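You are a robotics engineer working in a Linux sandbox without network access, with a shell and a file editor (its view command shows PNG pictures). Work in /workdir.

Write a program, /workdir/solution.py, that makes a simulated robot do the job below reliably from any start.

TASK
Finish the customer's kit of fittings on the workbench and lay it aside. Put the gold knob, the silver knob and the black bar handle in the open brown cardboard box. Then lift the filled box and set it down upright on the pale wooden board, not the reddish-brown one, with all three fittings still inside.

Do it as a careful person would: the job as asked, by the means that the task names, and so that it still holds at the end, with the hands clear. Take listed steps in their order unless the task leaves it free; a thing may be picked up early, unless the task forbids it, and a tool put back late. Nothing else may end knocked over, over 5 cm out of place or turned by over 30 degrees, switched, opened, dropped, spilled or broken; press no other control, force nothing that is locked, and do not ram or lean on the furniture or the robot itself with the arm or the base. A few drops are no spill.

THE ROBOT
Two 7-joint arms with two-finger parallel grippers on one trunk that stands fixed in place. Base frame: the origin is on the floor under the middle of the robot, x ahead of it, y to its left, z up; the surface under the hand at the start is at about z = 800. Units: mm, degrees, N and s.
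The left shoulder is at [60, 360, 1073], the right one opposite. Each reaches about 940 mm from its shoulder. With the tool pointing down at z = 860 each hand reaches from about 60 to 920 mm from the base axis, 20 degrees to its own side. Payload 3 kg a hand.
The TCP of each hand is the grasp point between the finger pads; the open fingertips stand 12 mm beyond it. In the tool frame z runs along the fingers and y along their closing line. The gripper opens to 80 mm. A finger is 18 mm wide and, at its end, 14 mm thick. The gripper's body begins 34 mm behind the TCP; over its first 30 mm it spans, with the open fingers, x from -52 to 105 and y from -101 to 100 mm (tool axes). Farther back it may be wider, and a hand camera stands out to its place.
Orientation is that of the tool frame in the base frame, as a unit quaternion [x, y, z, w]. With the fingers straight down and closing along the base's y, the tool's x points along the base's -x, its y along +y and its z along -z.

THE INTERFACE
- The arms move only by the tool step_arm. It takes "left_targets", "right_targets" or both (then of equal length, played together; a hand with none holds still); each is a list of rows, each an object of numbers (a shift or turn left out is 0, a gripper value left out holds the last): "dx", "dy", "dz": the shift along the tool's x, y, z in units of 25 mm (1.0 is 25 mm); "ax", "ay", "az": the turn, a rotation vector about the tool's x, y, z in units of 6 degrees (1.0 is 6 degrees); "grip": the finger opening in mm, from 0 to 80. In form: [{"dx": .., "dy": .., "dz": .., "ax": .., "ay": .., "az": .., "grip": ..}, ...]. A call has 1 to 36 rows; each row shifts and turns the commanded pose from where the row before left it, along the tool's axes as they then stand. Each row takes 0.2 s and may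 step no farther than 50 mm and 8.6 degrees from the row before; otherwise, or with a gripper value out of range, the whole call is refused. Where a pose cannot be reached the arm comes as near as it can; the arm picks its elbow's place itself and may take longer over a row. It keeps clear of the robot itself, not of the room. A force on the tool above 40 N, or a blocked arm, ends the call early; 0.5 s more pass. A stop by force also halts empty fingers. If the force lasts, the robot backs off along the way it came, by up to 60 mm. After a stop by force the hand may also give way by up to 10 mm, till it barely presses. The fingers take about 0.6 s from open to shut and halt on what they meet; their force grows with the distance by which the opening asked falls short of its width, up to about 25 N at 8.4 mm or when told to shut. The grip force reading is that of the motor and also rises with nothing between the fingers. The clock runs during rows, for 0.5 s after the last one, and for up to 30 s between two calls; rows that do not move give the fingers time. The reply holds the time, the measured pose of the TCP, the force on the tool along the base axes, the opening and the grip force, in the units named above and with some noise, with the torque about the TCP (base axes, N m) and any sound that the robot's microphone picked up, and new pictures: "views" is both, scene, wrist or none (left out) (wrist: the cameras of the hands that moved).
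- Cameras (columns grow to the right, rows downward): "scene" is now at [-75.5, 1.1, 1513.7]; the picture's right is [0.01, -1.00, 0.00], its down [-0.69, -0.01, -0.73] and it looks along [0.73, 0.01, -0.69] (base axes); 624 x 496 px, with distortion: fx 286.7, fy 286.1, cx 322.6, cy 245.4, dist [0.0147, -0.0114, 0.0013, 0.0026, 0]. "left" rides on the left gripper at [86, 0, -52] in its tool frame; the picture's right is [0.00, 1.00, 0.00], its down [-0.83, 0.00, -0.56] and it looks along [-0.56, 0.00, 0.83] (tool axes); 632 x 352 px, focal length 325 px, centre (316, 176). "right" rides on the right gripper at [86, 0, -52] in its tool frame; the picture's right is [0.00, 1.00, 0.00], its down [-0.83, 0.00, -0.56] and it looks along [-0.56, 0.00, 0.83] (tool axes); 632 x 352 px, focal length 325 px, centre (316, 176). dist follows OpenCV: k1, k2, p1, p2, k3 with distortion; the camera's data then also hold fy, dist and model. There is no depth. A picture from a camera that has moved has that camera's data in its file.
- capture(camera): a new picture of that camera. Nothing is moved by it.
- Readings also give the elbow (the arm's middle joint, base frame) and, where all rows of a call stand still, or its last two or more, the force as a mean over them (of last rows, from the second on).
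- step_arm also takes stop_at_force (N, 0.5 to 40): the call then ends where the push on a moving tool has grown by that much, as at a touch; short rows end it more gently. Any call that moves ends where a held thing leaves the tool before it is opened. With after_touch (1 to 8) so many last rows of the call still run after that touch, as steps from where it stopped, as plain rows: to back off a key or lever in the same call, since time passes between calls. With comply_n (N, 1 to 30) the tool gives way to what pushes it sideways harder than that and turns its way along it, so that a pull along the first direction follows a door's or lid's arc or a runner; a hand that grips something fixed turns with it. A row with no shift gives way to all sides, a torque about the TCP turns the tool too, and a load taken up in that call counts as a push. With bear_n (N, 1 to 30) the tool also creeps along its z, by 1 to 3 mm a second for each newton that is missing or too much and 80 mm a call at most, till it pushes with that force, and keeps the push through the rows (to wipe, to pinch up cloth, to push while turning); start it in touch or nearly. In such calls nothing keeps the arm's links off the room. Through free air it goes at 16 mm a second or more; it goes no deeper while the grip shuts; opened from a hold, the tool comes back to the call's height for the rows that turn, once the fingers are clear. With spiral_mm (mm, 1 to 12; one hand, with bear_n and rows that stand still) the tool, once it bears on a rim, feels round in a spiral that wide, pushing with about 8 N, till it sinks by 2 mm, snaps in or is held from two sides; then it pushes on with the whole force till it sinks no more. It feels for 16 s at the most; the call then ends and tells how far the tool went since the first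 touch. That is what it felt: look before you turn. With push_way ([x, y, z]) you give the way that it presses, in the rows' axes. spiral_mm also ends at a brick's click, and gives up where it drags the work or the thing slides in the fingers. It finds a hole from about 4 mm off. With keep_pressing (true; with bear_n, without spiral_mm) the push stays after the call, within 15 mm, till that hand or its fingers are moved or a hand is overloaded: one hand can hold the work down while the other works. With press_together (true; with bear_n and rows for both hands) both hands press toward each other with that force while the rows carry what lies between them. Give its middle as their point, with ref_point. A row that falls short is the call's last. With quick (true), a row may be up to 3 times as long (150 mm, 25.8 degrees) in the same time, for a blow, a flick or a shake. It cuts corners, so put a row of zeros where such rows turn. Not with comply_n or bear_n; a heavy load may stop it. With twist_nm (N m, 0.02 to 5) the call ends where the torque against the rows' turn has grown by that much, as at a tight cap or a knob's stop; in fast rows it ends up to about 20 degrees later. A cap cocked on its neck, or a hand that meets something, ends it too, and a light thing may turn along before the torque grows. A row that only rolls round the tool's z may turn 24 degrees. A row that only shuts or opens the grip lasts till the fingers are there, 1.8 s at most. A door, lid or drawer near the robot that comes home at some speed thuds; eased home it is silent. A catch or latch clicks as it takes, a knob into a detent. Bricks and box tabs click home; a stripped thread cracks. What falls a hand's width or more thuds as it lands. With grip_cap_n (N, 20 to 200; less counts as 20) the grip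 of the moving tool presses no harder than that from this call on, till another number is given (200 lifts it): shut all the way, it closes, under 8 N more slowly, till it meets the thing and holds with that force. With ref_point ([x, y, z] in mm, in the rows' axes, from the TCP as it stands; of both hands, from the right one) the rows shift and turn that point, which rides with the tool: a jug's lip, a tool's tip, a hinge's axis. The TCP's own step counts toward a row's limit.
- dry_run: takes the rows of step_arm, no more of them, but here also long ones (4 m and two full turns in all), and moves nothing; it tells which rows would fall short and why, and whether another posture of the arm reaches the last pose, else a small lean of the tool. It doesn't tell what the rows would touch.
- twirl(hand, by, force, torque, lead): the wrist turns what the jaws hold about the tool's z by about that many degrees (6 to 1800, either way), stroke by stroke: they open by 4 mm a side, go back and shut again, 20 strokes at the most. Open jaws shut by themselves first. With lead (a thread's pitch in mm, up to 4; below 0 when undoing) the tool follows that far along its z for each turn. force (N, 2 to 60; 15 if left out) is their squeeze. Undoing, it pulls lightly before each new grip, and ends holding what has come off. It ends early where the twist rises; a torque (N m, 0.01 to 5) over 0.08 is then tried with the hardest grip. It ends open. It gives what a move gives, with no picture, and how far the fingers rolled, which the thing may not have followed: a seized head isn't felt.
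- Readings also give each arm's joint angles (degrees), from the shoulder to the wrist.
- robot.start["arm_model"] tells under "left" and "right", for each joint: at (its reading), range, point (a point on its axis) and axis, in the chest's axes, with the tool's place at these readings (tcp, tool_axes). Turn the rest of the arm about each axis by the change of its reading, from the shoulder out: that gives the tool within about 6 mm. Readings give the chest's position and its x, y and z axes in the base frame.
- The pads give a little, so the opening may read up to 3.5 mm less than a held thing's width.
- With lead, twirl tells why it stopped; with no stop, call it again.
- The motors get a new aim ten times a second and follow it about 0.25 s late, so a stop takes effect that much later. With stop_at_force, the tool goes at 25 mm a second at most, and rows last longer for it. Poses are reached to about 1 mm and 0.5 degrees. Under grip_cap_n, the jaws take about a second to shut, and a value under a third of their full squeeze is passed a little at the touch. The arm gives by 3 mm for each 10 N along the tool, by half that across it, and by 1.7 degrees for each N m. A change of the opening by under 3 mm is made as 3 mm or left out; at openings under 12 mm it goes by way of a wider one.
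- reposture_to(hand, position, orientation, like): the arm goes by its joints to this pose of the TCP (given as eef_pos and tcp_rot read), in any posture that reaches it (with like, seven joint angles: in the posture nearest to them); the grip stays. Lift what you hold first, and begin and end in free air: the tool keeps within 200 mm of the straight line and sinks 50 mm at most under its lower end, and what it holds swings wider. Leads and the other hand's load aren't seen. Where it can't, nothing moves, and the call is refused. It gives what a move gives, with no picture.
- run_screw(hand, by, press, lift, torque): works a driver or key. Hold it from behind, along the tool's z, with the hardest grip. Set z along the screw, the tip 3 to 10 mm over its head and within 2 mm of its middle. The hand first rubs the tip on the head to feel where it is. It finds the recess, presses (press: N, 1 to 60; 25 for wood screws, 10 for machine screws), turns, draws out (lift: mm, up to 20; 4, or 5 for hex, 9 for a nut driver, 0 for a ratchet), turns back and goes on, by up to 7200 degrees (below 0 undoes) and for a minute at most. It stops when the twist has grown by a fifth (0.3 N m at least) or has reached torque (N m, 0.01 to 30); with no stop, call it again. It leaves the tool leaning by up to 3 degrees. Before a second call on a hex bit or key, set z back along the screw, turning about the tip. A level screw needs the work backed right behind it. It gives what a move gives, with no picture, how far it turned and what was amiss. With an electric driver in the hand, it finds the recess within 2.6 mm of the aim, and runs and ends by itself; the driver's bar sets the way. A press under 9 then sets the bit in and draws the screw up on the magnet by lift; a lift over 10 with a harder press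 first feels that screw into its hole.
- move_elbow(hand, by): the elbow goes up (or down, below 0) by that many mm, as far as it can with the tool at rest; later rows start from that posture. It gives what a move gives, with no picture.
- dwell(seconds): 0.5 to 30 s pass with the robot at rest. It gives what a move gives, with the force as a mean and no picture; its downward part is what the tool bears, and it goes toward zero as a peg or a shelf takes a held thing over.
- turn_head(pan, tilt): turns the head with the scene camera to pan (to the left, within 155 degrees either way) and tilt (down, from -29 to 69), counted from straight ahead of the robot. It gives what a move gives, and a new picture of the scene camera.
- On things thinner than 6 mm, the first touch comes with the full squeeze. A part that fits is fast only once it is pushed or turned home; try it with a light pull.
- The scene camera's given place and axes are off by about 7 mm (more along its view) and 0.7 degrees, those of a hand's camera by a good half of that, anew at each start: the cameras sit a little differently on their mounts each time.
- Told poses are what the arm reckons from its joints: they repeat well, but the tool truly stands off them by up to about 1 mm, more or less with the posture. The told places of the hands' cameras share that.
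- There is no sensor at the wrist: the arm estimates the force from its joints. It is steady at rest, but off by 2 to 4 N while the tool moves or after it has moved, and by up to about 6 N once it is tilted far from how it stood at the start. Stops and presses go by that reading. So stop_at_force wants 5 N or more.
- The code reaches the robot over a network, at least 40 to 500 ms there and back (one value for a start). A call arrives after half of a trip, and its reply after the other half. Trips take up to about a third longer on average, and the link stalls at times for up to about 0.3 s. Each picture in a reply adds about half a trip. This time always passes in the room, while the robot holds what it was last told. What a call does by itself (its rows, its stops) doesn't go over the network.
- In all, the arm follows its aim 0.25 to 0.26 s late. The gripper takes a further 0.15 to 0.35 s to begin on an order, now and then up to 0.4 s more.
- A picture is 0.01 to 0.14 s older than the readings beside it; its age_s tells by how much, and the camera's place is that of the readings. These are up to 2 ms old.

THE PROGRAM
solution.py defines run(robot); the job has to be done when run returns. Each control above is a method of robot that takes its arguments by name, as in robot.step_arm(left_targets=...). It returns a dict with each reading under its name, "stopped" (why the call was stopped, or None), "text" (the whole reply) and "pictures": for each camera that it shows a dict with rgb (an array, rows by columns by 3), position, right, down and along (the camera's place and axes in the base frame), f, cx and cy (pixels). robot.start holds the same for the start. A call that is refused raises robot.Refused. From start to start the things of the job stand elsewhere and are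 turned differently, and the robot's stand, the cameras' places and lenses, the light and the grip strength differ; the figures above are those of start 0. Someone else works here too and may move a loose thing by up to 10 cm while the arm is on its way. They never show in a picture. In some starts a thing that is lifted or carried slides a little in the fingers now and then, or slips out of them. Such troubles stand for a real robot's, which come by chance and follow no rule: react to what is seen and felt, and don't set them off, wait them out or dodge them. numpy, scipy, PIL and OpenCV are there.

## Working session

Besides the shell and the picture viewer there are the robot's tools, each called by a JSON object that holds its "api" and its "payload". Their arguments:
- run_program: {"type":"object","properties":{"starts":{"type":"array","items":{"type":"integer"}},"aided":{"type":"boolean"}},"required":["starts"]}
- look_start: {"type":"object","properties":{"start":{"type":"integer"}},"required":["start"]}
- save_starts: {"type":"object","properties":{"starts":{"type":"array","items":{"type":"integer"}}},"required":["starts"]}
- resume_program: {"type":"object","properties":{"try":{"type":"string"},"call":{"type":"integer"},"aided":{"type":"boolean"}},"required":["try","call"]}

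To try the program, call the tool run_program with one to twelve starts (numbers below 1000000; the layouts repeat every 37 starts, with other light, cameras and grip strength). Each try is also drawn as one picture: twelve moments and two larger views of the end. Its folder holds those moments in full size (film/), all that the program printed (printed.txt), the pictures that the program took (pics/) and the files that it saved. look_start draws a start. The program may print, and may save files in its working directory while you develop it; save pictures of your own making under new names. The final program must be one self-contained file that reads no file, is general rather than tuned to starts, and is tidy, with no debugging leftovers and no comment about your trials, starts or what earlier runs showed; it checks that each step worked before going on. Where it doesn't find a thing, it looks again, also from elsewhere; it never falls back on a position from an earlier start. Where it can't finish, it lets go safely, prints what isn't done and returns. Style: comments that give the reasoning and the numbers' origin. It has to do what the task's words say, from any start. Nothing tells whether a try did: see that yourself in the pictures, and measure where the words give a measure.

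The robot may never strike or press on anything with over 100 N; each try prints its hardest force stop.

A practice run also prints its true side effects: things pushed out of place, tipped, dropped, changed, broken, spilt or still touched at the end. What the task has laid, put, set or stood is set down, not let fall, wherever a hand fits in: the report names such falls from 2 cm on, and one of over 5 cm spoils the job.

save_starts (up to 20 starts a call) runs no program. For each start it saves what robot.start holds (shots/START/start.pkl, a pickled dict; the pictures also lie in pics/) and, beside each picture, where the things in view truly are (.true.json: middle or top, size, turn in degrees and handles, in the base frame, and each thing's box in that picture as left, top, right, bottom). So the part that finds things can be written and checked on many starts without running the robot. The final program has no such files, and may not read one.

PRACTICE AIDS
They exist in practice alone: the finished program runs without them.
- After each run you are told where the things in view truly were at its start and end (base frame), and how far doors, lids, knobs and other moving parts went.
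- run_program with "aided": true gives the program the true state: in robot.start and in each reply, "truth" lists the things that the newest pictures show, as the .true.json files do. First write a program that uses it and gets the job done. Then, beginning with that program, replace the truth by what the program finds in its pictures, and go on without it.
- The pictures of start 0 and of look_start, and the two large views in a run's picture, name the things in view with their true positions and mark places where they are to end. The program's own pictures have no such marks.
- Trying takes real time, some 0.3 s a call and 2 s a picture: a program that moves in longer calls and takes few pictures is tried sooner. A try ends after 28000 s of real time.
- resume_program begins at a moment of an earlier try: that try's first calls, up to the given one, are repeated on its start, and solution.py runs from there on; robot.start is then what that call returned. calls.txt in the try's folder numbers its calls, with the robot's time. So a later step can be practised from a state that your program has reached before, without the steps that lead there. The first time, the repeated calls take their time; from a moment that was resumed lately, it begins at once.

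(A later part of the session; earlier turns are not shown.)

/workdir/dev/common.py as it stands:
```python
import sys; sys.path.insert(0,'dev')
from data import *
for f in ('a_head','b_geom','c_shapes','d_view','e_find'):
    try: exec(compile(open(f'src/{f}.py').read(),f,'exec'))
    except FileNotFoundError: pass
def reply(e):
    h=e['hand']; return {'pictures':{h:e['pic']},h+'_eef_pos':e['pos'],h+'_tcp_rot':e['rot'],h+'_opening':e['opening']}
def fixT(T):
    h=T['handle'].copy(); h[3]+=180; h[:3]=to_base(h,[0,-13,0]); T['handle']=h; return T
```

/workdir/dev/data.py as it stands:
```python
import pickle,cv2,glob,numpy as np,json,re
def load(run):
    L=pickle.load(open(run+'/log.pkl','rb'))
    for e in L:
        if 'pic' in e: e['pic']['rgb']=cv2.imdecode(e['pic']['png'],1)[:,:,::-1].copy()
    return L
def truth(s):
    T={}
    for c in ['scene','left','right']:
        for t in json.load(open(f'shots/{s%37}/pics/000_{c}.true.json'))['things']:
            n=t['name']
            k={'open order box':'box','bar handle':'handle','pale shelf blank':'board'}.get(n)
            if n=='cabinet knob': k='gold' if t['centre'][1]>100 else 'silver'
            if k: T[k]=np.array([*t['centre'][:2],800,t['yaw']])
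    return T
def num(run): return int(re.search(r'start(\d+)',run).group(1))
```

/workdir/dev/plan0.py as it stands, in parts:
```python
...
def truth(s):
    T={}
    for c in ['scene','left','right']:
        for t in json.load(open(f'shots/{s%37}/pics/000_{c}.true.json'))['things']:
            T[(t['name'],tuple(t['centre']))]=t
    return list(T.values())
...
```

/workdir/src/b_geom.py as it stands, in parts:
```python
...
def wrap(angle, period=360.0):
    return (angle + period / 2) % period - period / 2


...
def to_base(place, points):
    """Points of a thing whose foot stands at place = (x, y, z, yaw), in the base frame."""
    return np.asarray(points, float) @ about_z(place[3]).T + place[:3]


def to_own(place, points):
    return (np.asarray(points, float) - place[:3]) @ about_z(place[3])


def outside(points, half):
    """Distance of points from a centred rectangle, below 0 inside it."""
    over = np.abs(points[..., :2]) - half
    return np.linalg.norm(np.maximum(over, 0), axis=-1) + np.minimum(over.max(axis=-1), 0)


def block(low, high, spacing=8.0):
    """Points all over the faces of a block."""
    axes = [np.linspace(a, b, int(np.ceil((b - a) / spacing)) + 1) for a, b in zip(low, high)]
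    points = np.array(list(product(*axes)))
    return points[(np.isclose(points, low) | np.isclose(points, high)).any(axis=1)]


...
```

```bash
cd /workdir && cat dev/det.py dev/det2.py dev/list.py dev/e5.py && python3 dev/list.py | head -60; ls runs
```

```text
from common import *
import time,collections
K={'box':(BOX_EDGES,80,np.arange(0,180,2.),4,180),'board':(BOARD_EDGES,12,np.arange(0,180,2.),4,180),'handle':(HANDLE_EDGES,12,np.arange(0,360,3.),6,360),'knob':(KNOB_EDGES,6,[0.],14,1)}
g=lambda hx,hy,z:np.array([(x,y,z) for x in np.linspace(-hx,hx,9) for y in np.linspace(-hy,hy,5)])
IN={'box':g(120,80,80),'board':g(110,50,12),'handle':g(70,2,12),'knob':np.vstack([ring(12,7),ring(5,26,12)])}
OUT={'box':np.array([p for p in g(200,160,0) if outside(p,BOX)>30]),'board':np.array([p for p in g(145,85,0) if outside(p,BOARD)>10]),'handle':np.vstack([g(50,2,0)+[0,20,0],g(70,2,0)-[0,20,0]]),'knob':ring(30,0)}
R=[]
for run in sorted(glob.glob('runs/007_*')):
    L=load(run); T=fixT(truth(num(run))); M={};B={}
    for e in L:
        h=e['hand']
        if h not in M: M[h]=true_mount([View(reply(e),h,CAMERA_MOUNT)])
        v=View(reply(e),h,M[h])
        if h not in B: B[h]=v.tone(g(200,350,800)+[750,250 if h=='left' else -300,0])
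        for k,(E,hh,yaws,n,per) in K.items():
            if e['tag']!='survey' and k!={'gold':'knob','silver':'knob'}.get(e['tag'],e['tag']) and k!='box': continue
            t=time.time()
            for rank,p in enumerate(guesses(v,E,800,hh,yaws,n)):
                p,q,sh=fit([v],E,p,k!='knob')
                name=k if k!='knob' else min(('gold','silver'),key=lambda n:np.linalg.norm(T[n][:2]-p[:2]))
                d=np.linalg.norm(p[:2]-T[name][:2]); dy=abs(wrap(p[3]-T[name][3],per))
                ti=v.tone(to_base(p,IN[k])); to=v.tone(to_base(p,OUT[k]))
                R.append(dict(s=num(run),tag=e['tag'],h=h,k=k,name=name,rank=rank,p=p,q=q,sh=sh,d=d,dy=dy,loc=ti-to,abs=ti-B[h]))
            R[-1]['t']=time.time()-t
pickle.dump(R,open('dev/det.pkl','wb'))
import pickle,numpy as np,collections
np.set_printoptions(precision=2,suppress=True,linewidth=200)
R=pickle.load(open('dev/det.pkl','rb'))
for name in ('box','board','handle','gold','silver'):
    for survey in (True,False):
        G=collections.defaultdict(list)
        for r in R:
            if r['name']==name and (r['tag']=='survey')==survey: G[r['s'],r['h'],r['tag']].append(r)
        good=[max([r for r in g if r['d']<8 and r['dy']<5],key=lambda r:r['q']) for g in G.values() if any(r['d']<8 and r['dy']<5 for r in g)]
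        A=np.array([[r['d'],r['dy'],r['q'],r['sh'],r['rank'],*r['loc'],*r['abs']] for r in good])
        print(name,'survey' if survey else 'close',len(good),'of',len(G),'  d dy q shown rank loc abs'); print('   min',np.nanmin(A,0),'\n   med',np.nanmedian(A,0),'\n   max',np.nanmax(A,0))
        bad=sorted([r for g in G.values() for r in g if r['d']>=8 or r['dy']>=5],key=lambda r:-r['q']*r['sh']/(r['sh']+.3))
        for r in bad[:3]: print('      bad',r['s'],r['tag'],r['h'],r['p'].round(),np.array([r['d'],r['dy'],r['q'],r['sh']]),r['loc'],r['abs'])
print({k:round(np.mean([r['t'] for r in R if 't' in r and r['k']==k]),2) for k in('box','board','handle','knob')})
import json,pickle,glob,os
for s in range(37):
    d=pickle.load(open(f'shots/{s}/start.pkl','rb'))
    T={}
    for c in ['scene','left','right']:
        for t in json.load(open(f'shots/{s}/pics/000_{c}.true.json'))['things']:
            T[(t['name'],tuple(t['centre']))]=t
    print('==',s,d['left_eef_pos'],d['right_eef_pos'],d['head pan, tilt'],d['chest position'],d['pictures']['scene']['position'],d['pictures']['scene']['f'],d['pictures']['left']['f'],d['pictures']['scene']['rgb'].shape,d['pictures']['left']['rgb'].shape)
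    for k in sorted(T):
        t=T[k]
        if any(n in k[0] for n in['knob','box','handle','blank']):
            print('  ',k[0],[int(x) for x in t['centre']],[int(x) for x in t.get('size',[])],t.get('yaw'),t.get('tilt'))
    print('   others',[(k[0],int(k[1][0]),int(k[1][1])) for k in sorted(T) if not any(n in k[0] for n in['knob','box','handle','blank'])])
def rec(b,h,tag):
    r=b.last; p=dict(r['pictures'][h]); p['png']=cv2.imencode('.png',p.pop('rgb')[:,:,::-1])[1]
    b.log.append(dict(tag=tag,hand=h,pic=p,truth=r.get('truth'),pos=r[h+'_eef_pos'],rot=r[h+'_tcp_rot'],opening=r[h+'_opening']))
def over(b,h,xy,height,yaw,tag,pitch=25):
    R=ori(yaw,pitch); al=R@np.array([-0.5617,0,0.8273])
    cam=np.array([xy[0],xy[1],800])-al*height/-al[2]
    b.go(h,[(cam-R@np.array([86,0,-52]),R)],hold=2,views='wrist'); rec(b,h,tag)
def run(robot):
    b=Bot(robot); b.log=[]; b.show=lambda h:None
    rng=np.random.default_rng(int(abs(robot.start['left_eef_pos'][0]*10)))
    T={}
    for h,y in (('left',300),('right',-280)):
        R=ori(0,15)
        b.go(h,[(np.array([490,y,1280])-R@np.array([86,0,-52]),R)],hold=2,views='wrist'); rec(b,h,'survey')
        for t in b.last['truth']: T[t['name'],t['centre'][1]>100 and 'knob' in t['name']]=np.array(t['centre'][:2])
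    n=lambda:rng.normal(0,10,2)
    over(b,'left',T['cabinet knob',True]+n(),240,rng.uniform(-60,0),'gold')
    over(b,'left',T['bar handle',False]+n(),240,rng.uniform(-90,0),'handle')
    c=T['open order box',False]
    over(b,'left',[min(c[0],700),max(c[1],0)],340,-100,'box')
    b.go('left',[([450,450,1100],ori(0))])
    over(b,'right',T['cabinet knob',False]+n(),240,rng.uniform(0,60),'silver')
    c=T['pale shelf blank',False]
    over(b,'right',[min(c[0],780),c[1]],340,0,'board',10)
    c=T['open order box',False]
    over(b,'right',[min(c[0],720),c[1]],340,110,'box')
    pickle.dump(b.log,open('log.pkl','wb'))
== 0 [654.9, 193.5, 1116.8] [541.2, -185.9, 1095.1] [0.8, 43.4] [-0.1, 0.0, 1072.9] [-7.5500e+01  1.1000e+00  1.5137e+03] 286.7 324.6 (496, 624, 3) (352, 632, 3)
   bar handle [645, 186, 806] [160, 36, 12] -78.0 0
   cabinet knob [562, -324, 813] [32, 30, 26] 147.0 0
   cabinet knob [564, 309, 813] [32, 30, 26] 116.0 0
   open order box [660, -10, 840] [280, 200, 80] -180.0 0
   pale shelf blank [836, -249, 806] [250, 130, 12] -173.0 0
   others [('cotton rag', 686, 365), ('small wax tin', 790, 210), ('steel parts tray', 900, 20), ('try square', 940, 246)]
== 1 [433.5, 281.3, 1104.5] [675.8, -168.7, 1132.4] [7.8, 48.9] [0.0, -0.0, 1073.0] [ -81.4   11.3 1505.5] 263.5 324.6 (496, 624, 3) (352, 632, 3)
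   bar handle [658, 240, 806] [160, 36, 12] 90.0 0
   cabinet knob [601, -171, 813] [32, 30, 26] -65.0 0
   cabinet knob [721, 321, 813] [32, 30, 26] 3.0 0
   open order box [611, 41, 840] [280, 200, 80] 178.0 0
   pale shelf blank [893, -130, 806] [250, 130, 12] 87.0 0
   others [('cotton rag', 686, 415)]
== 2 [528.8, 219.9, 1037.1] [562.0, -286.7, 1107.2] [8.9, 52.2] [-0.0, 0.0, 1073.2] [ -85.1   12.4 1500.7] 318.4 324.6 (496, 624, 3) (352, 632, 3)
   bar handle [658, 240, 806] [160, 36, 12] 90.0 0
   cabinet knob [556, 459, 813] [32, 30, 26] 7.0 0
   cabinet knob [620, -370, 813] [32, 30, 26] 58.0 0
   open order box [660, 40, 840] [280, 200, 80] -180.0 0
   pale shelf blank [800, -352, 806] [250, 130, 12] -69.0 0
   others [('cotton rag', 686, 415), ('small wax tin', 790, 260)]
== 3 [524.4, 161.1, 1049.5] [536.3, -225.2, 1066.6] [1.0, 31.3] [0.1, 0.0, 1072.8] [ -67.2    1.8 1533.4] 268.3 324.6 (496, 624, 3) (352, 632, 3)
   bar handle [576, 236, 806] [160, 36, 12] 69.0 0
   cabinet knob [513, -255, 813] [32, 30, 26] -142.0 0
   cabinet knob [769, 181, 813] [32, 30, 26] 176.0 0
   open order box [660, 40, 840] [280, 200, 80] -180.0 0
   pale shelf blank [708, -344, 806] [250, 130, 12] -102.0 0
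   others [('cotton rag', 686, 415), ('small wax tin', 790, 260)]
== 4 [490.7, 220.2, 1095.6] [605.3, -136.7, 1101.1] [15.3, 48.8] [-0.2, -0.2, 1072.9] [ -83.5   21.9 1505.6] 280.2 324.6 (496, 624, 3) (352, 632, 3)
   bar handle [608, 240, 806] [160, 36, 12] 90.0 0
   cabinet knob [512, -194, 813] [32, 30, 26] -44.0 0
   cabinet knob [519, 456, 813] [32, 30, 26] 104.0 0
   open order box [551, 24, 840] [280, 200, 80] 6.0 0
   pale shelf blank [734, -198, 806] [250, 130, 12] 0.0 0
   others [('cotton rag', 636, 415), ('small wax tin', 740, 260), ('steel parts tray', 850, 70)]
== 5 [643.4, 228.2, 1057.4] [483.4, -173.3, 1061.7] [-5.6, 47.8] [0.0, 0.0, 1073.1] [ -79.9   -8.3 1507. ] 336.5 324.6 (496, 624, 3) (352, 632, 3)
   bar handle [665, 228, 806] [160, 36, 12] 174.0 0
   cabinet knob [618, 398, 813] [32, 30, 26] -20.0 0
   cabinet knob [688, -151, 813] [32, 30, 26] 93.0 0
   open order box [685, 48, 840] [280, 200, 80] -16.0 0
   pale shelf blank [674, -426, 806] [250, 130, 12] -20.0 0
   others [('cotton rag', 736, 415), ('small wax tin', 840, 260), ('steel parts tray', 950, 70), ('try square', 990, 297)]
== 6 [514.7, 251.3, 1092.3] [649.2, -234.4, 1093.5] [-7.9, 54.7] [-0.2, -0.0, 1072.7] [ -87.6  -10.6 1497.3] 271.0 324.6 (496, 624, 3) (352, 632, 3)
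   bar handle [608, 290, 806] [160, 36, 12] 90.0 0
   cabinet knob [464, 353, 813] [32, 30, 26] -135.0 0
   cabinet knob [506, -243, 813] [32, 30, 26] -90.0 0
   open order box [610, 90, 840] [280, 200, 80] -180.0 0
   pale shelf blank [798, -179, 806] [250, 130, 12] 58.0 0
   others [('cotton rag', 636, 465), ('small wax tin', 740, 310)]
== 7 [538.7, 190.0, 1100.2] [560.5, -242.7, 1079.1] [-9.0, 51.3] [-0.0, -0.1, 1073.0] [ -84.1  -12.7 1502. ] 270.4 324.6 (496, 624, 3) (352, 632, 3)
   bar handle [743, 248, 806] [160, 36, 12] -93.0 0
   cabinet knob [607, 288, 813] [32, 30, 26] 163.0 0
   cabinet knob [615, -292, 813] [32, 30, 26] -35.0 0
   open order box [710, 40, 840] [280, 200, 80] -180.0 0
   pale shelf blank [845, -285, 806] [250, 130, 12] 125.0 0
   others [('cotton rag', 736, 415), ('small wax tin', 840, 260)]
== 8 [522.6, 364.7, 1125.4] [528.4, -127.8, 1052.6] [1.7, 39.0] [-0.1, 0.0, 1073.1] [ -72.     2.7 1520.7] 340.1 324.6 (496, 624, 3) (352, 632, 3)
   bar handle [661, 321, 806] [160, 36, 12] 40.0 0
   cabinet knob [516, 285, 813] [32, 30, 26] -28.0 0
   cabinet knob [561, -100, 813] [32, 30, 26] -170.0 0
003_start0
004_start0
005_start7
006_start7
007_start37
007_start38
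007_start39
007_start40
007_start46
007_start47
007_start48
007_start50
007_start53
007_start58
007_start59
007_start71Traceback (most recent call last):
  File "/workdir/dev/list.py", line 12, in <module>
    print('  ',k[0],[int(x) for x in t['centre']],[int(x) for x in t.get('size',[])],t.get('yaw'),t.get('tilt'))
    ~~~~~^^^^^^^^^^^^^^^^^^^^^^^^^^^^^^^^^^^^^^^^^^^^^^^^^^^^^^^^^^^^^^^^^^^^^^^^^^^^^^^^^^^^^^^^^^^^^^^^^^^^^^^
BrokenPipeError: [Errno 32] Broken pipe
```

View /workdir/start0/pics/000_scene.png

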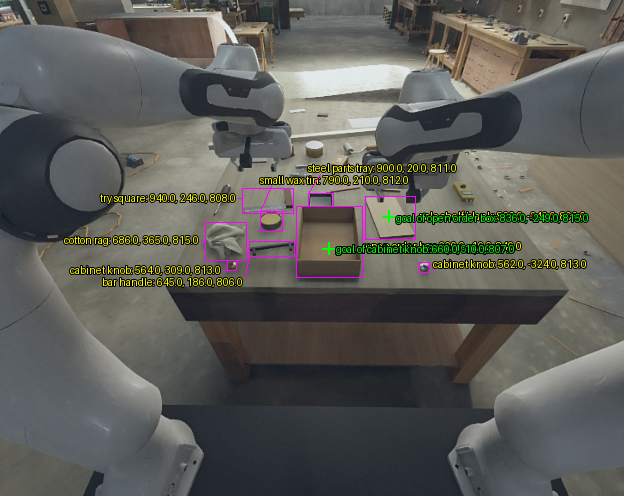

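```bash
cd /workdir && cat dev/plan0.py; python3 - <<'E'
import sys; sys.path.insert(0,'dev')
from common import *
for s in range(37):
    try:
        T=fixT(truth(s))
        print(s,' '.join(f"{k}:{T[k][0]:.0f},{T[k][1]:.0f}"+(f",{wrap(T[k][3]):.0f}" if k in('box','board','handle') else '') for k in ('box','board','gold','silver','handle') if k in T))
    except Exception as e: print(s,e)
E
cat shots/0/pics/000_scene.true.json | head -c 1500; tail -20 runs/006_start7/printed.txt | cut -c1-300
```

```text
exec(open('src/a_head.py').read()); exec(open('src/b_geom.py').read())
import json
def truth(s):
    T={}
    for c in ['scene','left','right']:
        for t in json.load(open(f'shots/{s%37}/pics/000_{c}.true.json'))['things']:
            T[(t['name'],tuple(t['centre']))]=t
    return list(T.values())
for s in (10,11,9,28,7,34):
    b=[t for t in truth(s) if 'box' in t['name']][0]
    box=np.array([*b['centre'][:2],800,b['yaw']])
    X,Y=np.meshgrid(np.arange(-90,91,3.),np.arange(-80,81,3.)); G=np.c_[X.ravel(),Y.ravel()]
    for pitch in (0,10,20,30,40,-10,-20):
        best=(-1e9,)
        z=4.5+2+12*np.cos(np.radians(pitch))+9*abs(np.sin(np.radians(pitch)))
        for yaw in range(0,360,5):
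            P=np.vstack([HAND_POINTS,finger_points(44)])@tool_axes(yaw,pitch).T
            if P[:,2].min()+z<5: continue
            P=P[P[:,2]+z<86]
            cl=np.minimum((BOX-WALL-P[:,:2].max(0)-G).min(1),(BOX-WALL+P[:,:2].min(0)+G).min(1))
            tcp=to_base(box,np.c_[G,np.full(len(G),z)])
            sp=spare_reach('left',tcp,yaw+box[3],pitch); sp[(cl<6)|(abs(wrist_turn('left',tcp,yaw+box[3]))>145)]=-1e9
            i=sp.argmax()
            if sp[i]>best[0]: best=(round(sp[i]),yaw,G[i])
        print(s,pitch,best)
0 box:660,-10,-180 board:836,-249,-173 gold:564,309 silver:562,-324 handle:658,189,102
1 box:611,41,178 board:893,-130,87 gold:721,321 silver:601,-171 handle:645,240,-90
2 box:660,40,-180 board:800,-352,-69 gold:556,459 silver:620,-370 handle:645,240,-90
3 box:660,40,-180 board:708,-344,-102 gold:769,181 silver:513,-255 handle:564,241,-111
4 box:551,24,6 board:734,-198,0 gold:519,456 silver:512,-194 handle:595,240,-90
5 box:685,48,-16 board:674,-426,-20 gold:618,398 silver:688,-151 handle:664,215,-6
6 box:610,90,-180 board:798,-179,58 gold:464,353 silver:506,-243 handle:595,290,-90
7 box:710,40,-180 board:845,-285,125 gold:607,288 silver:615,-292 handle:756,247,87
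8 box:637,70,8 board:858,-219,166 gold:516,285 silver:561,-100 handle:653,331,-140
9 box:622,-82,103 board:700,-466,-95 gold:659,124 silver:505,-291 handle:595,190,-90
10 box:783,-108,89 board:663,-369,165 gold:602,410 silver:614,-146 handle:718,302,-86
11 box:849,-82,-179 board:756,-365,-161 gold:591,269 silver:618,-79 handle:714,291,-61
12 box:610,40,-180 board:675,-316,148 gold:493,385 silver:513,-138 handle:543,230,-162
13 box:660,-10,-180 board:877,-459,-175 gold:581,142 silver:758,-155 handle:644,236,0
14 box:660,40,-180 board:853,-355,37 gold:583,189 silver:512,-388 handle:645,240,-90
15 box:660,90,-180 board:578,-279,162 gold:536,260 silver:732,-75 handle:645,290,-90
16 box:591,-48,-90 board:792,-337,168 gold:539,326 silver:573,-334 handle:582,119,-2
17 box:710,90,-180 board:769,-206,-83 gold:564,343 silver:606,-150 handle:731,284,-79
18 box:710,90,-180 board:737,-170,56 gold:583,363 silver:579,-197 handle:700,356,-180
19 box:610,-10,-180 board:686,-436,164 gold:627,223 silver:623,-165 handle:465,371,-114
20 box:660,90,-180 board:600,-278,-32 gold:543,255 silver:516,-62 handle:536,405,-91
21 box:660,40,-180 board:577,-388,-166 gold:526,259 silver:647,-98 handle:643,256,116
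22 box:710,40,-180 board:738,-306,-57 gold:617,174 silver:579,-198 handle:653,289,0
23 box:626,7,-172 board:746,-279,-94 gold:581,187 silver:566,-228 handle:691,228,96
24 box:629,52,-157 board:755,-200,9 gold:707,296 silver:524,-324 handle:530,392,72
25 box:710,90,-180 board:801,-276,-117 gold:586,334 silver:611,-202 handle:646,265,-2
26 box:645,32,-3 board:749,-372,-2 gold:593,178 silver:588,-290 handle:695,240,-90
27 box:612,54,-172 board:657,-344,134 gold:546,245 silver:540,-170 handle:585,323,-11
28 box:702,-27,109 board:740,-393,-39 gold:746,221 silver:564,-250 handle:650,241,-89
29 box:660,40,-180 board:633,-335,13 gold:515,423 silver:566,-212 handle:656,252,54
30 box:610,-10,-180 board:674,-331,138 gold:510,302 silver:497,-422 handle:504,191,118
31 box:635,8,171 board:828,-349,149 gold:515,355 silver:520,-178 handle:635,241,169
32 box:710,40,-180 board:871,-339,60 gold:612,356 silver:646,-356 handle:696,223,-59
33 box:710,40,-180 board:678,-345,179 gold:604,393 silver:720,-241 handle:654,261,-12
34 box:657,-45,-180 board:838,-340,-54 gold:603,215 silver:580,-349 handle:555,129,-10
35 box:674,114,-180 board:744,-327,47 gold:755,300 silver:567,-221 handle:565,470,-89
36 box:610,90,-180 board:670,-279,30 gold:652,281 silver:461,-236 handle:587,292,87
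{"time_s": 0.0, "things": [{"name": "cabinet knob", "centre": [564.0, 309.0, 813.0], "size": [32.0, 30.0, 26.0], "yaw": 116.0, "tilt": 0, "foot_top_z": [800.0, 826.0], "box": [227, 260, 236, 270]}, {"name": "open order box", "centre": [660.0, -10.0, 840.0], "size": [280.0, 200.0, 80.0], "yaw": -180.0, "tilt": 0, "foot_top_z": [800.0, 880.0], "box": [296, 206, 362, 277]}, {"name": "bar handle", "centre": [645.0, 186.0, 806.0], "size": [160.0, 36.0, 12.0], "yaw": -78.0, "tilt": 0, "foot_top_z": [800.0, 812.0], "box": [249, 241, 294, 256]}, {"name": "cabinet knob", "centre": [562.0, -324.0, 813.0], "size": [32.0, 30.0, 26.0], "yaw": 147.0, "tilt": 0, "foot_top_z": [800.0, 826.0], "box": [419, 262, 429, 272]}, {"name": "pale shelf blank", "centre": [836.0, -249.0, 806.0], "size": [250.0, 130.0, 12.0], "yaw": -173.0, "tilt": 0, "foot_top_z": [800.0, 812.0], "box": [365, 196, 415, 239]}, {"name": "small wax tin", "centre": [790.0, 210.0, 812.0], "size": [78.0, 78.0, 24.0], "yaw": 0.0, "tilt": 0, "foot_top_z": [800.0, 824.0], "box": [260, 211, 282, 231]}, {"name": "cotton rag", "centre": [686.0, 365.0, 815.0], "corners": [[598.0, 356.0, 803.0], [620.0, 289.0, 805.0], [772.0, 304.0, 801.0], [786.0, 409.0, 812.0]], "top_z": 846.0, "own_corners": [[620.0, 289.0, 805.0], [595.0, 349.0, 801.0], [768.0, 388.0, 802.0], [772.0, 304.0, 801.0]], "lies_open": 0.3, "box": [205, 222, 246, 260]}, {"name": "try square", "centre": [940.0, 246.0, 808.0], "size": [205.0, 130.0, 16.0], "yaw": 100.0, "    open order box [709.0, 39.0, 884.0] 180.0 2 [839.0, 930.0]
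    bar handle [721.0, 37.0, 854.0] -90.0 2 [847.0, 861.0]
    cabinet knob [684.0, -20.0, 862.0] -36.0 2 [848.0, 876.0]
t 131.1 right [571.9, 39.8, 905.6] [-0.707, 0.707, 0.0, 0.001] F [-0.3, -0.4, -2.5] T [-0.1, 0.47, -0.14] open 4.5 23.1 q [-6.8, 42.1, 52.2, 102.0, -39.8, 56.1, -28.3] stop None
    cabinet knob [683.0, 15.0, 862.0] 163.0 2 [848.0, 876.0]
    open order box [710.0, 40.0, 884.0] -180.0 2 [837.0, 930.0]
    bar handle [721.0, 38.0, 853.0] -90.0 2 [846.0, 861.0]
    cabinet knob [684.0, -20.0, 862.0] -35.0 2 [848.0, 875.0]
t 134.0 right [571.9, 39.5, 866.3] [-0.707, 0.707, -0.001, 0.001] F [-0.6, 1.4, -1.2] T [-0.34, 0.31, 0.09] open 4.5 22.7 q [-4.7, 45.3, 48.9, 102.1, -42.4, 52.7, -26.9] stop None
t 137.8 right [572.3, 40.2, 856.3] [0.708, -0.706, 0.002, 0.001] F [-1.1, 2.0, -1.1] T [-0.37, 0.06, -0.05] open 4.0 23.2 q [-3.8, 46.2, 47.9, 101.8, -43.0, 52.1, -26.6] stop stopped in row 15 (right hand): the force on the tool changed by as much as was asked; the commanded pose now lies on the row
    cabinet knob [685.0, 15.0, 817.0] 163.0 0 [804.0, 830.0]
    open order box [711.0, 40.0, 840.0] -180.0 0 [800.0, 880.0]
    bar handle [723.0, 38.0, 810.0] -90.0 0 [804.0, 816.0]
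    cabinet knob [686.0, -20.0, 817.0] -35.0 0 [804.0, 830.0]
t 140.0 right [572.3, 40.3, 856.4] [0.708, -0.706, 0.001, 0.0] F [-1.6, 2.0, 0.6] T [-0.35, -0.1, -0.11] open 30.0 0.0 q [-3.8, 46.2, 47.9, 101.8, -43.0, 52.1, -26.6] stop None
    cabinet knob [685.0, 15.0, 817.0] 163.0 0 [804.0, 830.0]
    open order box [711.0, 40.0, 840.0] -180.0 0 [800.0, 880.0]
    bar handle [723.0, 38.0, 810.0] -90.0 0 [804.0, 816.0]
    cabinet knob [686.0, -20.0, 817.0] -35.0 0 [804.0, 830.0]
t 141.8 right [571.7, 39.9, 925.8] [0.707, -0.707, -0.002, 0.003] F [-1.2, 0.4, -1.4] T [-0.06, 0.0, -0.19] open 30.0 0.1 q [-6.9, 40.0, 52.6, 101.4, -36.9, 57.9, -30.0] stop None
```

```bash
cd /workdir && ls runs/006_start7 runs/006_start7/pics | head -80; cat dev/e4.py; cat dev/tile.py
```

```text
runs/006_start7:
calls.txt
cap00_right.pkl
cap01_right.pkl
cap02_right.pkl
cap03_left.pkl
cap04_left.pkl
cap05_left.pkl
cap06_left.pkl
cap07_left.pkl
cap08_left.pkl
cap09_right.pkl
cap10_right.pkl
cap11_right.pkl
cap12_right.pkl
cap13_right.pkl
cap14_right.pkl
film
film.png
pics
printed.txt
solution.py

runs/006_start7/pics:
000_left.json
000_left.png
000_right.json
000_right.png
000_scene.json
000_scene.png
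006_right.json
006_right.png
009_right.json
009_right.png
014_scene.json
014_scene.png
016_right.json
016_right.png
024_left.json
024_left.png
027_left.json
027_left.png
032_scene.json
032_scene.png
034_left.json
034_left.png
040_left.json
040_left.png
043_left.json
043_left.png
048_scene.json
048_scene.png
050_left.json
050_left.png
057_right.json
057_right.png
058_scene.json
058_scene.png
060_scene.json
060_scene.png
061_right.json
061_right.png
063_scene.json
063_scene.png
065_scene.json
065_scene.png
066_right.json
066_right.png
070_scene.json
070_scene.png
072_scene.json
072_scene.png
078_right.json
078_right.png
079_scene.json
079_scene.png
081_scene.json
081_scene.png
082_right.json
082_right.png
def tr(b,names=('knob','handle','box')):
    r=b.r.capture(camera='scene'); out=[]
    for t in r['truth']:
        if any(n in t['name'] for n in names): print('   ',t['name'],t['centre'],t['yaw'],t['tilt'],t['foot_top_z']); out.append(t)
    return out
def pp(b,h,g,o,p,o2,op):
    g=np.array(g,float);p=np.array(p,float)
    b.go(h,[([g[0],g[1],930],o)],hold=2,grip=op)
    b.go(h,[(g+[0,0,10],o)],step=20,hold=2)
    b.go(h,[(g,o)],step=4,hold=2)
    b.grip(h,0); b.cap(h)
    b.go(h,[([g[0],g[1],925],o),([p[0],p[1],925],o2)],step=30,hold=2); b.cap(h)
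    b.go(h,[(p+[0,0,10],o2)],step=20,hold=2)
    b.go(h,[(p-[0,0,6],o2)],step=1,stop_at_force=5)
    b.grip(h,op); tr(b)
    b.go(h,[([p[0],p[1],960],o2)],step=30,hold=2); b.cap(h)
def run(robot):
    b=Bot(robot)
    pp(b,'right',[615,-292,816.5],ori(90,20),[685,-20,820],ori(90,20),45)
    b.go('right',[([520,-350,1000],ori(0))],hold=2)
    pp(b,'left',[607,288,814],ori(-90),[685,15,818],ori(-90),45)
    pp(b,'left',[755,222,814],ori(-93),[735,13,818],ori(-90),28)
    b.go('left',[([500,350,1000],ori(0))],hold=2)
    for g,o in (([710,-58,856],ori(0)),([572,40,856],ori(90))):
        g=np.array(g,float)
        b.go('right',[(g+[0,0,70],o)],hold=4,grip=30)
        b.go('right',[(g,o)],step=15,hold=4)
        b.grip('right',0); b.cap('right'); tr(b)
        b.go('right',[(g+[0,0,50],o)],step=8,hold=5); tr(b); b.cap('right')
        b.last=robot.dwell(seconds=3); b.show('right'); tr(b)
        b.go('right',[(g+[0,-100,50],o),(g+[0,0,50],o)],step=20,hold=5); tr(b); b.cap('right')
        b.go('right',[(g+[0,0,10],o)],step=8,hold=3)
        b.go('right',[(g+[0,0,-5],o)],step=1,stop_at_force=6); tr(b)
        b.grip('right',30); tr(b)
        b.go('right',[(g+[0,0,70],o)],hold=2)
import sys,cv2,numpy as np
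# tile.py out cols scale files...
out,cols,sc=sys.argv[1],int(sys.argv[2]),float(sys.argv[3])
ims=[]
for f in sys.argv[4:]:
    im=cv2.imread(f); im=cv2.resize(im,None,fx=sc,fy=sc,interpolation=cv2.INTER_CUBIC if sc>1 else cv2.INTER_AREA)
    cv2.putText(im,'/'.join(f.split('/')[-3::2])[-34:],(4,14),0,0.5,(0,255,255),1); ims.append(im)
H=max(i.shape[0] for i in ims);W=max(i.shape[1] for i in ims)
ims=[cv2.copyMakeBorder(i,0,H-i.shape[0],0,W-i.shape[1],cv2.BORDER_CONSTANT) for i in ims]
while len(ims)%cols: ims.append(ims[0]*0)
cv2.imwrite(out,np.vstack([np.hstack(ims[i:i+cols]) for i in range(0,len(ims),cols)]))
```

```bash
cd /workdir && P=runs/006_start7/pics; python3 dev/tile.py dev/t.png 2 1 $P/006_right.png $P/009_right.png $P/016_right.png $P/034_left.png $P/050_left.png $P/061_right.png $P/078_right.png $P/043_left.png && echo ok
```

```text
ok
```

View /workdir/dev/t.png

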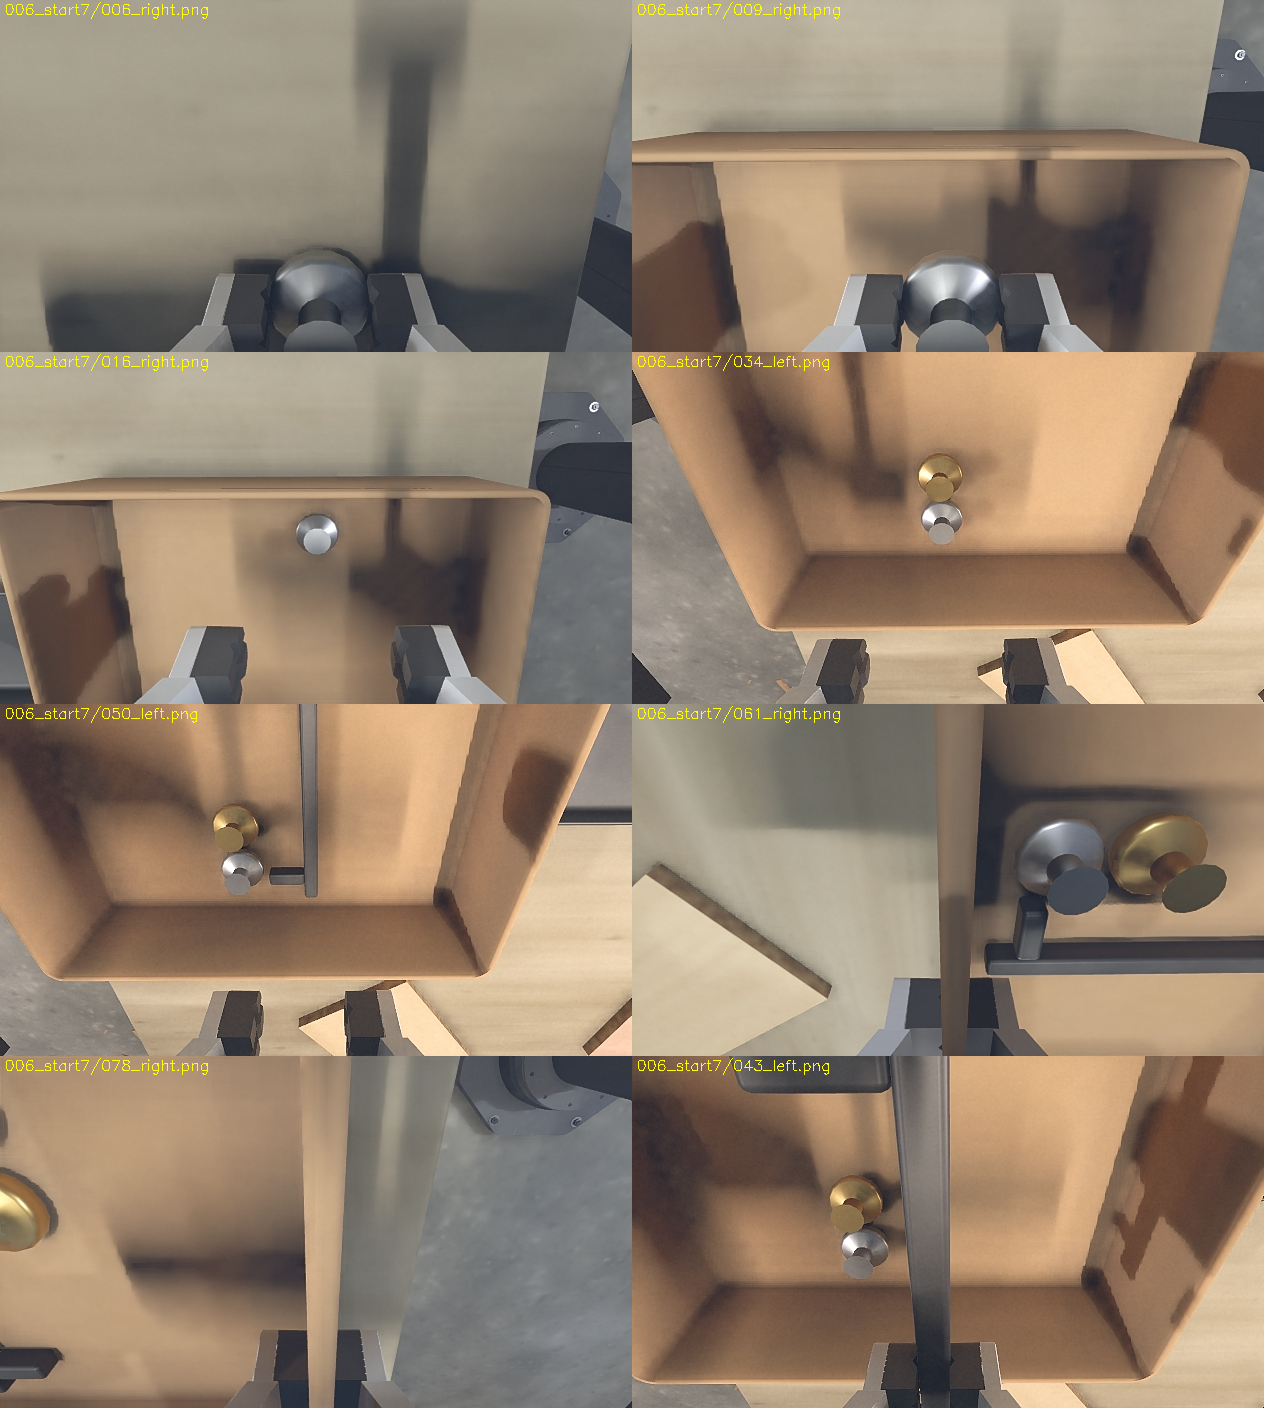

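```bash
cd /workdir && python3 dev/det2.py | grep -v bad | cut -c1-150; grep -h -i "fall short\|dry" runs/00[3-6]*/printed.txt | cut -c1-400 | head -8; python3 - <<'E'
import sys; sys.path.insert(0,'dev')
from common import *
import collections
H=collections.defaultdict(list); near=[]
for s in range(37):
    A={}
    for c in ['scene','left','right']:
        for t in json.load(open(f'shots/{s}/pics/000_{c}.true.json'))['things']: A[t['name'],tuple(t['centre'])]=t
    T=fixT(truth(s))
    for t in A.values():
        if 'size' not in t: continue
        H[t['name']].append(t['foot_top_z'][1])
        if any(n in t['name'] for n in('knob','handle','order box','shelf')): continue
        P=to_base(np.array([*t['centre'][:2],0,t['yaw']]),block(np.array([-.5,-.5,0])*[*t['size'][:2],0],np.array([.5,.5,0])*[*t['size'][:2],0]+[0,0,1]))
        if 'board' in T:
            d=outside(to_own(T['board'],P),BOX).min()
            if d<25: near.append((s,t['name'],round(d)))
print({k:(len(v),max(v)) for k,v in H.items()}); print(near)
E
```

```text
box survey 17 of 24   d dy q shown rank loc abs
   min [ 0.9   0.26  0.59  0.67  0.   -0.3   0.12  0.11 -0.34  0.12  0.11] 
   med [ 4.7   0.32  0.64  0.91  0.   -0.07  0.13  0.14 -0.14  0.13  0.14] 
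   max [7.34 1.36 0.7  1.   3.   0.23 0.14 0.16 0.   0.13 0.16]
box close 24 of 72   d dy q shown rank loc abs
   min [ 0.08  0.    0.59  0.56  0.   -0.31  0.12  0.11 -0.47  0.12  0.08] 
   med [ 1.64  0.34  0.78  0.87  0.   -0.21  0.13  0.14 -0.23  0.13  0.13] 
   max [3.24 0.8  0.85 0.94 0.   0.09 0.14 0.18 0.02 0.14 0.17]
board survey 11 of 24   d dy q shown rank loc abs
   min [0.39 0.   0.77 0.68 0.   0.17 0.02 0.05 0.14 0.03 0.05] 
   med [3.29 0.35 0.89 1.   0.   0.2  0.03 0.07 0.22 0.03 0.06] 
   max [5.17 0.62 0.93 1.   1.   0.24 0.04 0.07 0.31 0.04 0.07]
board close 12 of 12   d dy q shown rank loc abs
   min [0.56 0.   0.78 1.   0.   0.17 0.03 0.05 0.11 0.03 0.05] 
   med [2.17 0.38 0.9  1.   0.   0.21 0.04 0.06 0.24 0.03 0.06] 
   max [2.86 0.54 0.99 1.   0.   0.27 0.04 0.07 0.44 0.04 0.07]
handle survey 11 of 24   d dy q shown rank loc abs
   min [ 1.57  0.    0.56  0.86  0.   -0.36 -0.06 -0.18 -0.49 -0.07 -0.19] 
   med [ 3.09  0.07  0.62  1.    0.   -0.19 -0.05 -0.15 -0.17 -0.06 -0.15] 
   max [ 6.04  0.59  0.68  1.    4.   -0.09 -0.04 -0.12 -0.06 -0.04 -0.14]
handle close 12 of 12   d dy q shown rank loc abs
   min [ 0.88  0.    0.49  1.    0.   -0.35 -0.09 -0.23 -0.74 -0.11 -0.26] 
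   med [ 1.6   0.19  0.67  1.    0.   -0.22 -0.06 -0.17 -0.53 -0.07 -0.21] 
   max [ 2.    0.53  0.79  1.    5.   -0.12 -0.04 -0.13 -0.24 -0.06 -0.17]
gold survey 12 of 24   d dy q shown rank loc abs
   min [1.13 0.   0.61 1.   0.   0.11 0.02 0.07 0.07 0.02 0.08] 
   med [2.53 0.   0.74 1.   0.   0.27 0.06 0.25 0.31 0.06 0.25] 
   max [5.7  0.   0.87 1.   0.   0.54 0.09 0.31 0.54 0.08 0.29]
gold close 12 of 14   d dy q shown rank loc abs
   min [ 0.52  0.    0.59  1.    0.   -0.39  0.05  0.1  -0.69  0.05  0.08] 
   med [ 1.18  0.    0.69  1.    0.   -0.09  0.08  0.18 -0.43  0.07  0.12] 
   max [1.82 0.   0.86 1.   0.   0.54 0.11 0.34 0.3  0.09 0.31]
silver survey 14 of 20   d dy q shown rank loc abs
   min [ 0.53  0.    0.48  0.36  0.   -0.11 -0.07 -0.17 -0.4  -0.07 -0.17] 
   med [ 2.23  0.    0.72  1.    0.    0.42 -0.05 -0.14  0.32 -0.06 -0.15] 
   max [ 4.32  0.    0.79  1.   12.    0.54 -0.04 -0.12  0.55 -0.04 -0.13]
silver close 12 of 12   d dy q shown rank loc abs
   min [ 0.14  0.    0.49  1.    0.   -0.18 -0.09 -0.19 -0.68 -0.13 -0.28] 
   med [ 0.88  0.    0.62  1.    0.   -0.03 -0.07 -0.16 -0.41 -0.07 -0.19] 
   max [ 2.    0.    0.7   1.    2.    0.32 -0.05 -0.09  0.01 -0.06 -0.16]
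{'box': np.float64(0.75), 'board': np.float64(1.08), 'handle': np.float64(1.3), 'knob': np.float64(0.07)}
{'stopped': None, 'text': 'left hand would fall short: row 1 (row 1: the arm is stretched; short by 585.0 mm and 0.0 degrees; no clear posture reaches the last pose from here)', 'left hand would fall short': 'row 1 (row 1: the arm is stretched; short by 585.0 mm and 0.0 degrees; no clear posture reaches the last pose from here)', 'truth': [{'name': 'cabinet knob', 'centre': [564.0, 309.0, 813.0], 
{'cabinet knob': (74, 826.0), 'open order box': (37, 880.0), 'bar handle': (37, 812.0), 'pale shelf blank': (37, 812.0), 'small wax tin': (36, 824.0), 'try square': (8, 816.0), 'steel parts tray': (9, 822.0), 'cross screwdriver': (1, 831.0)}
[]
```

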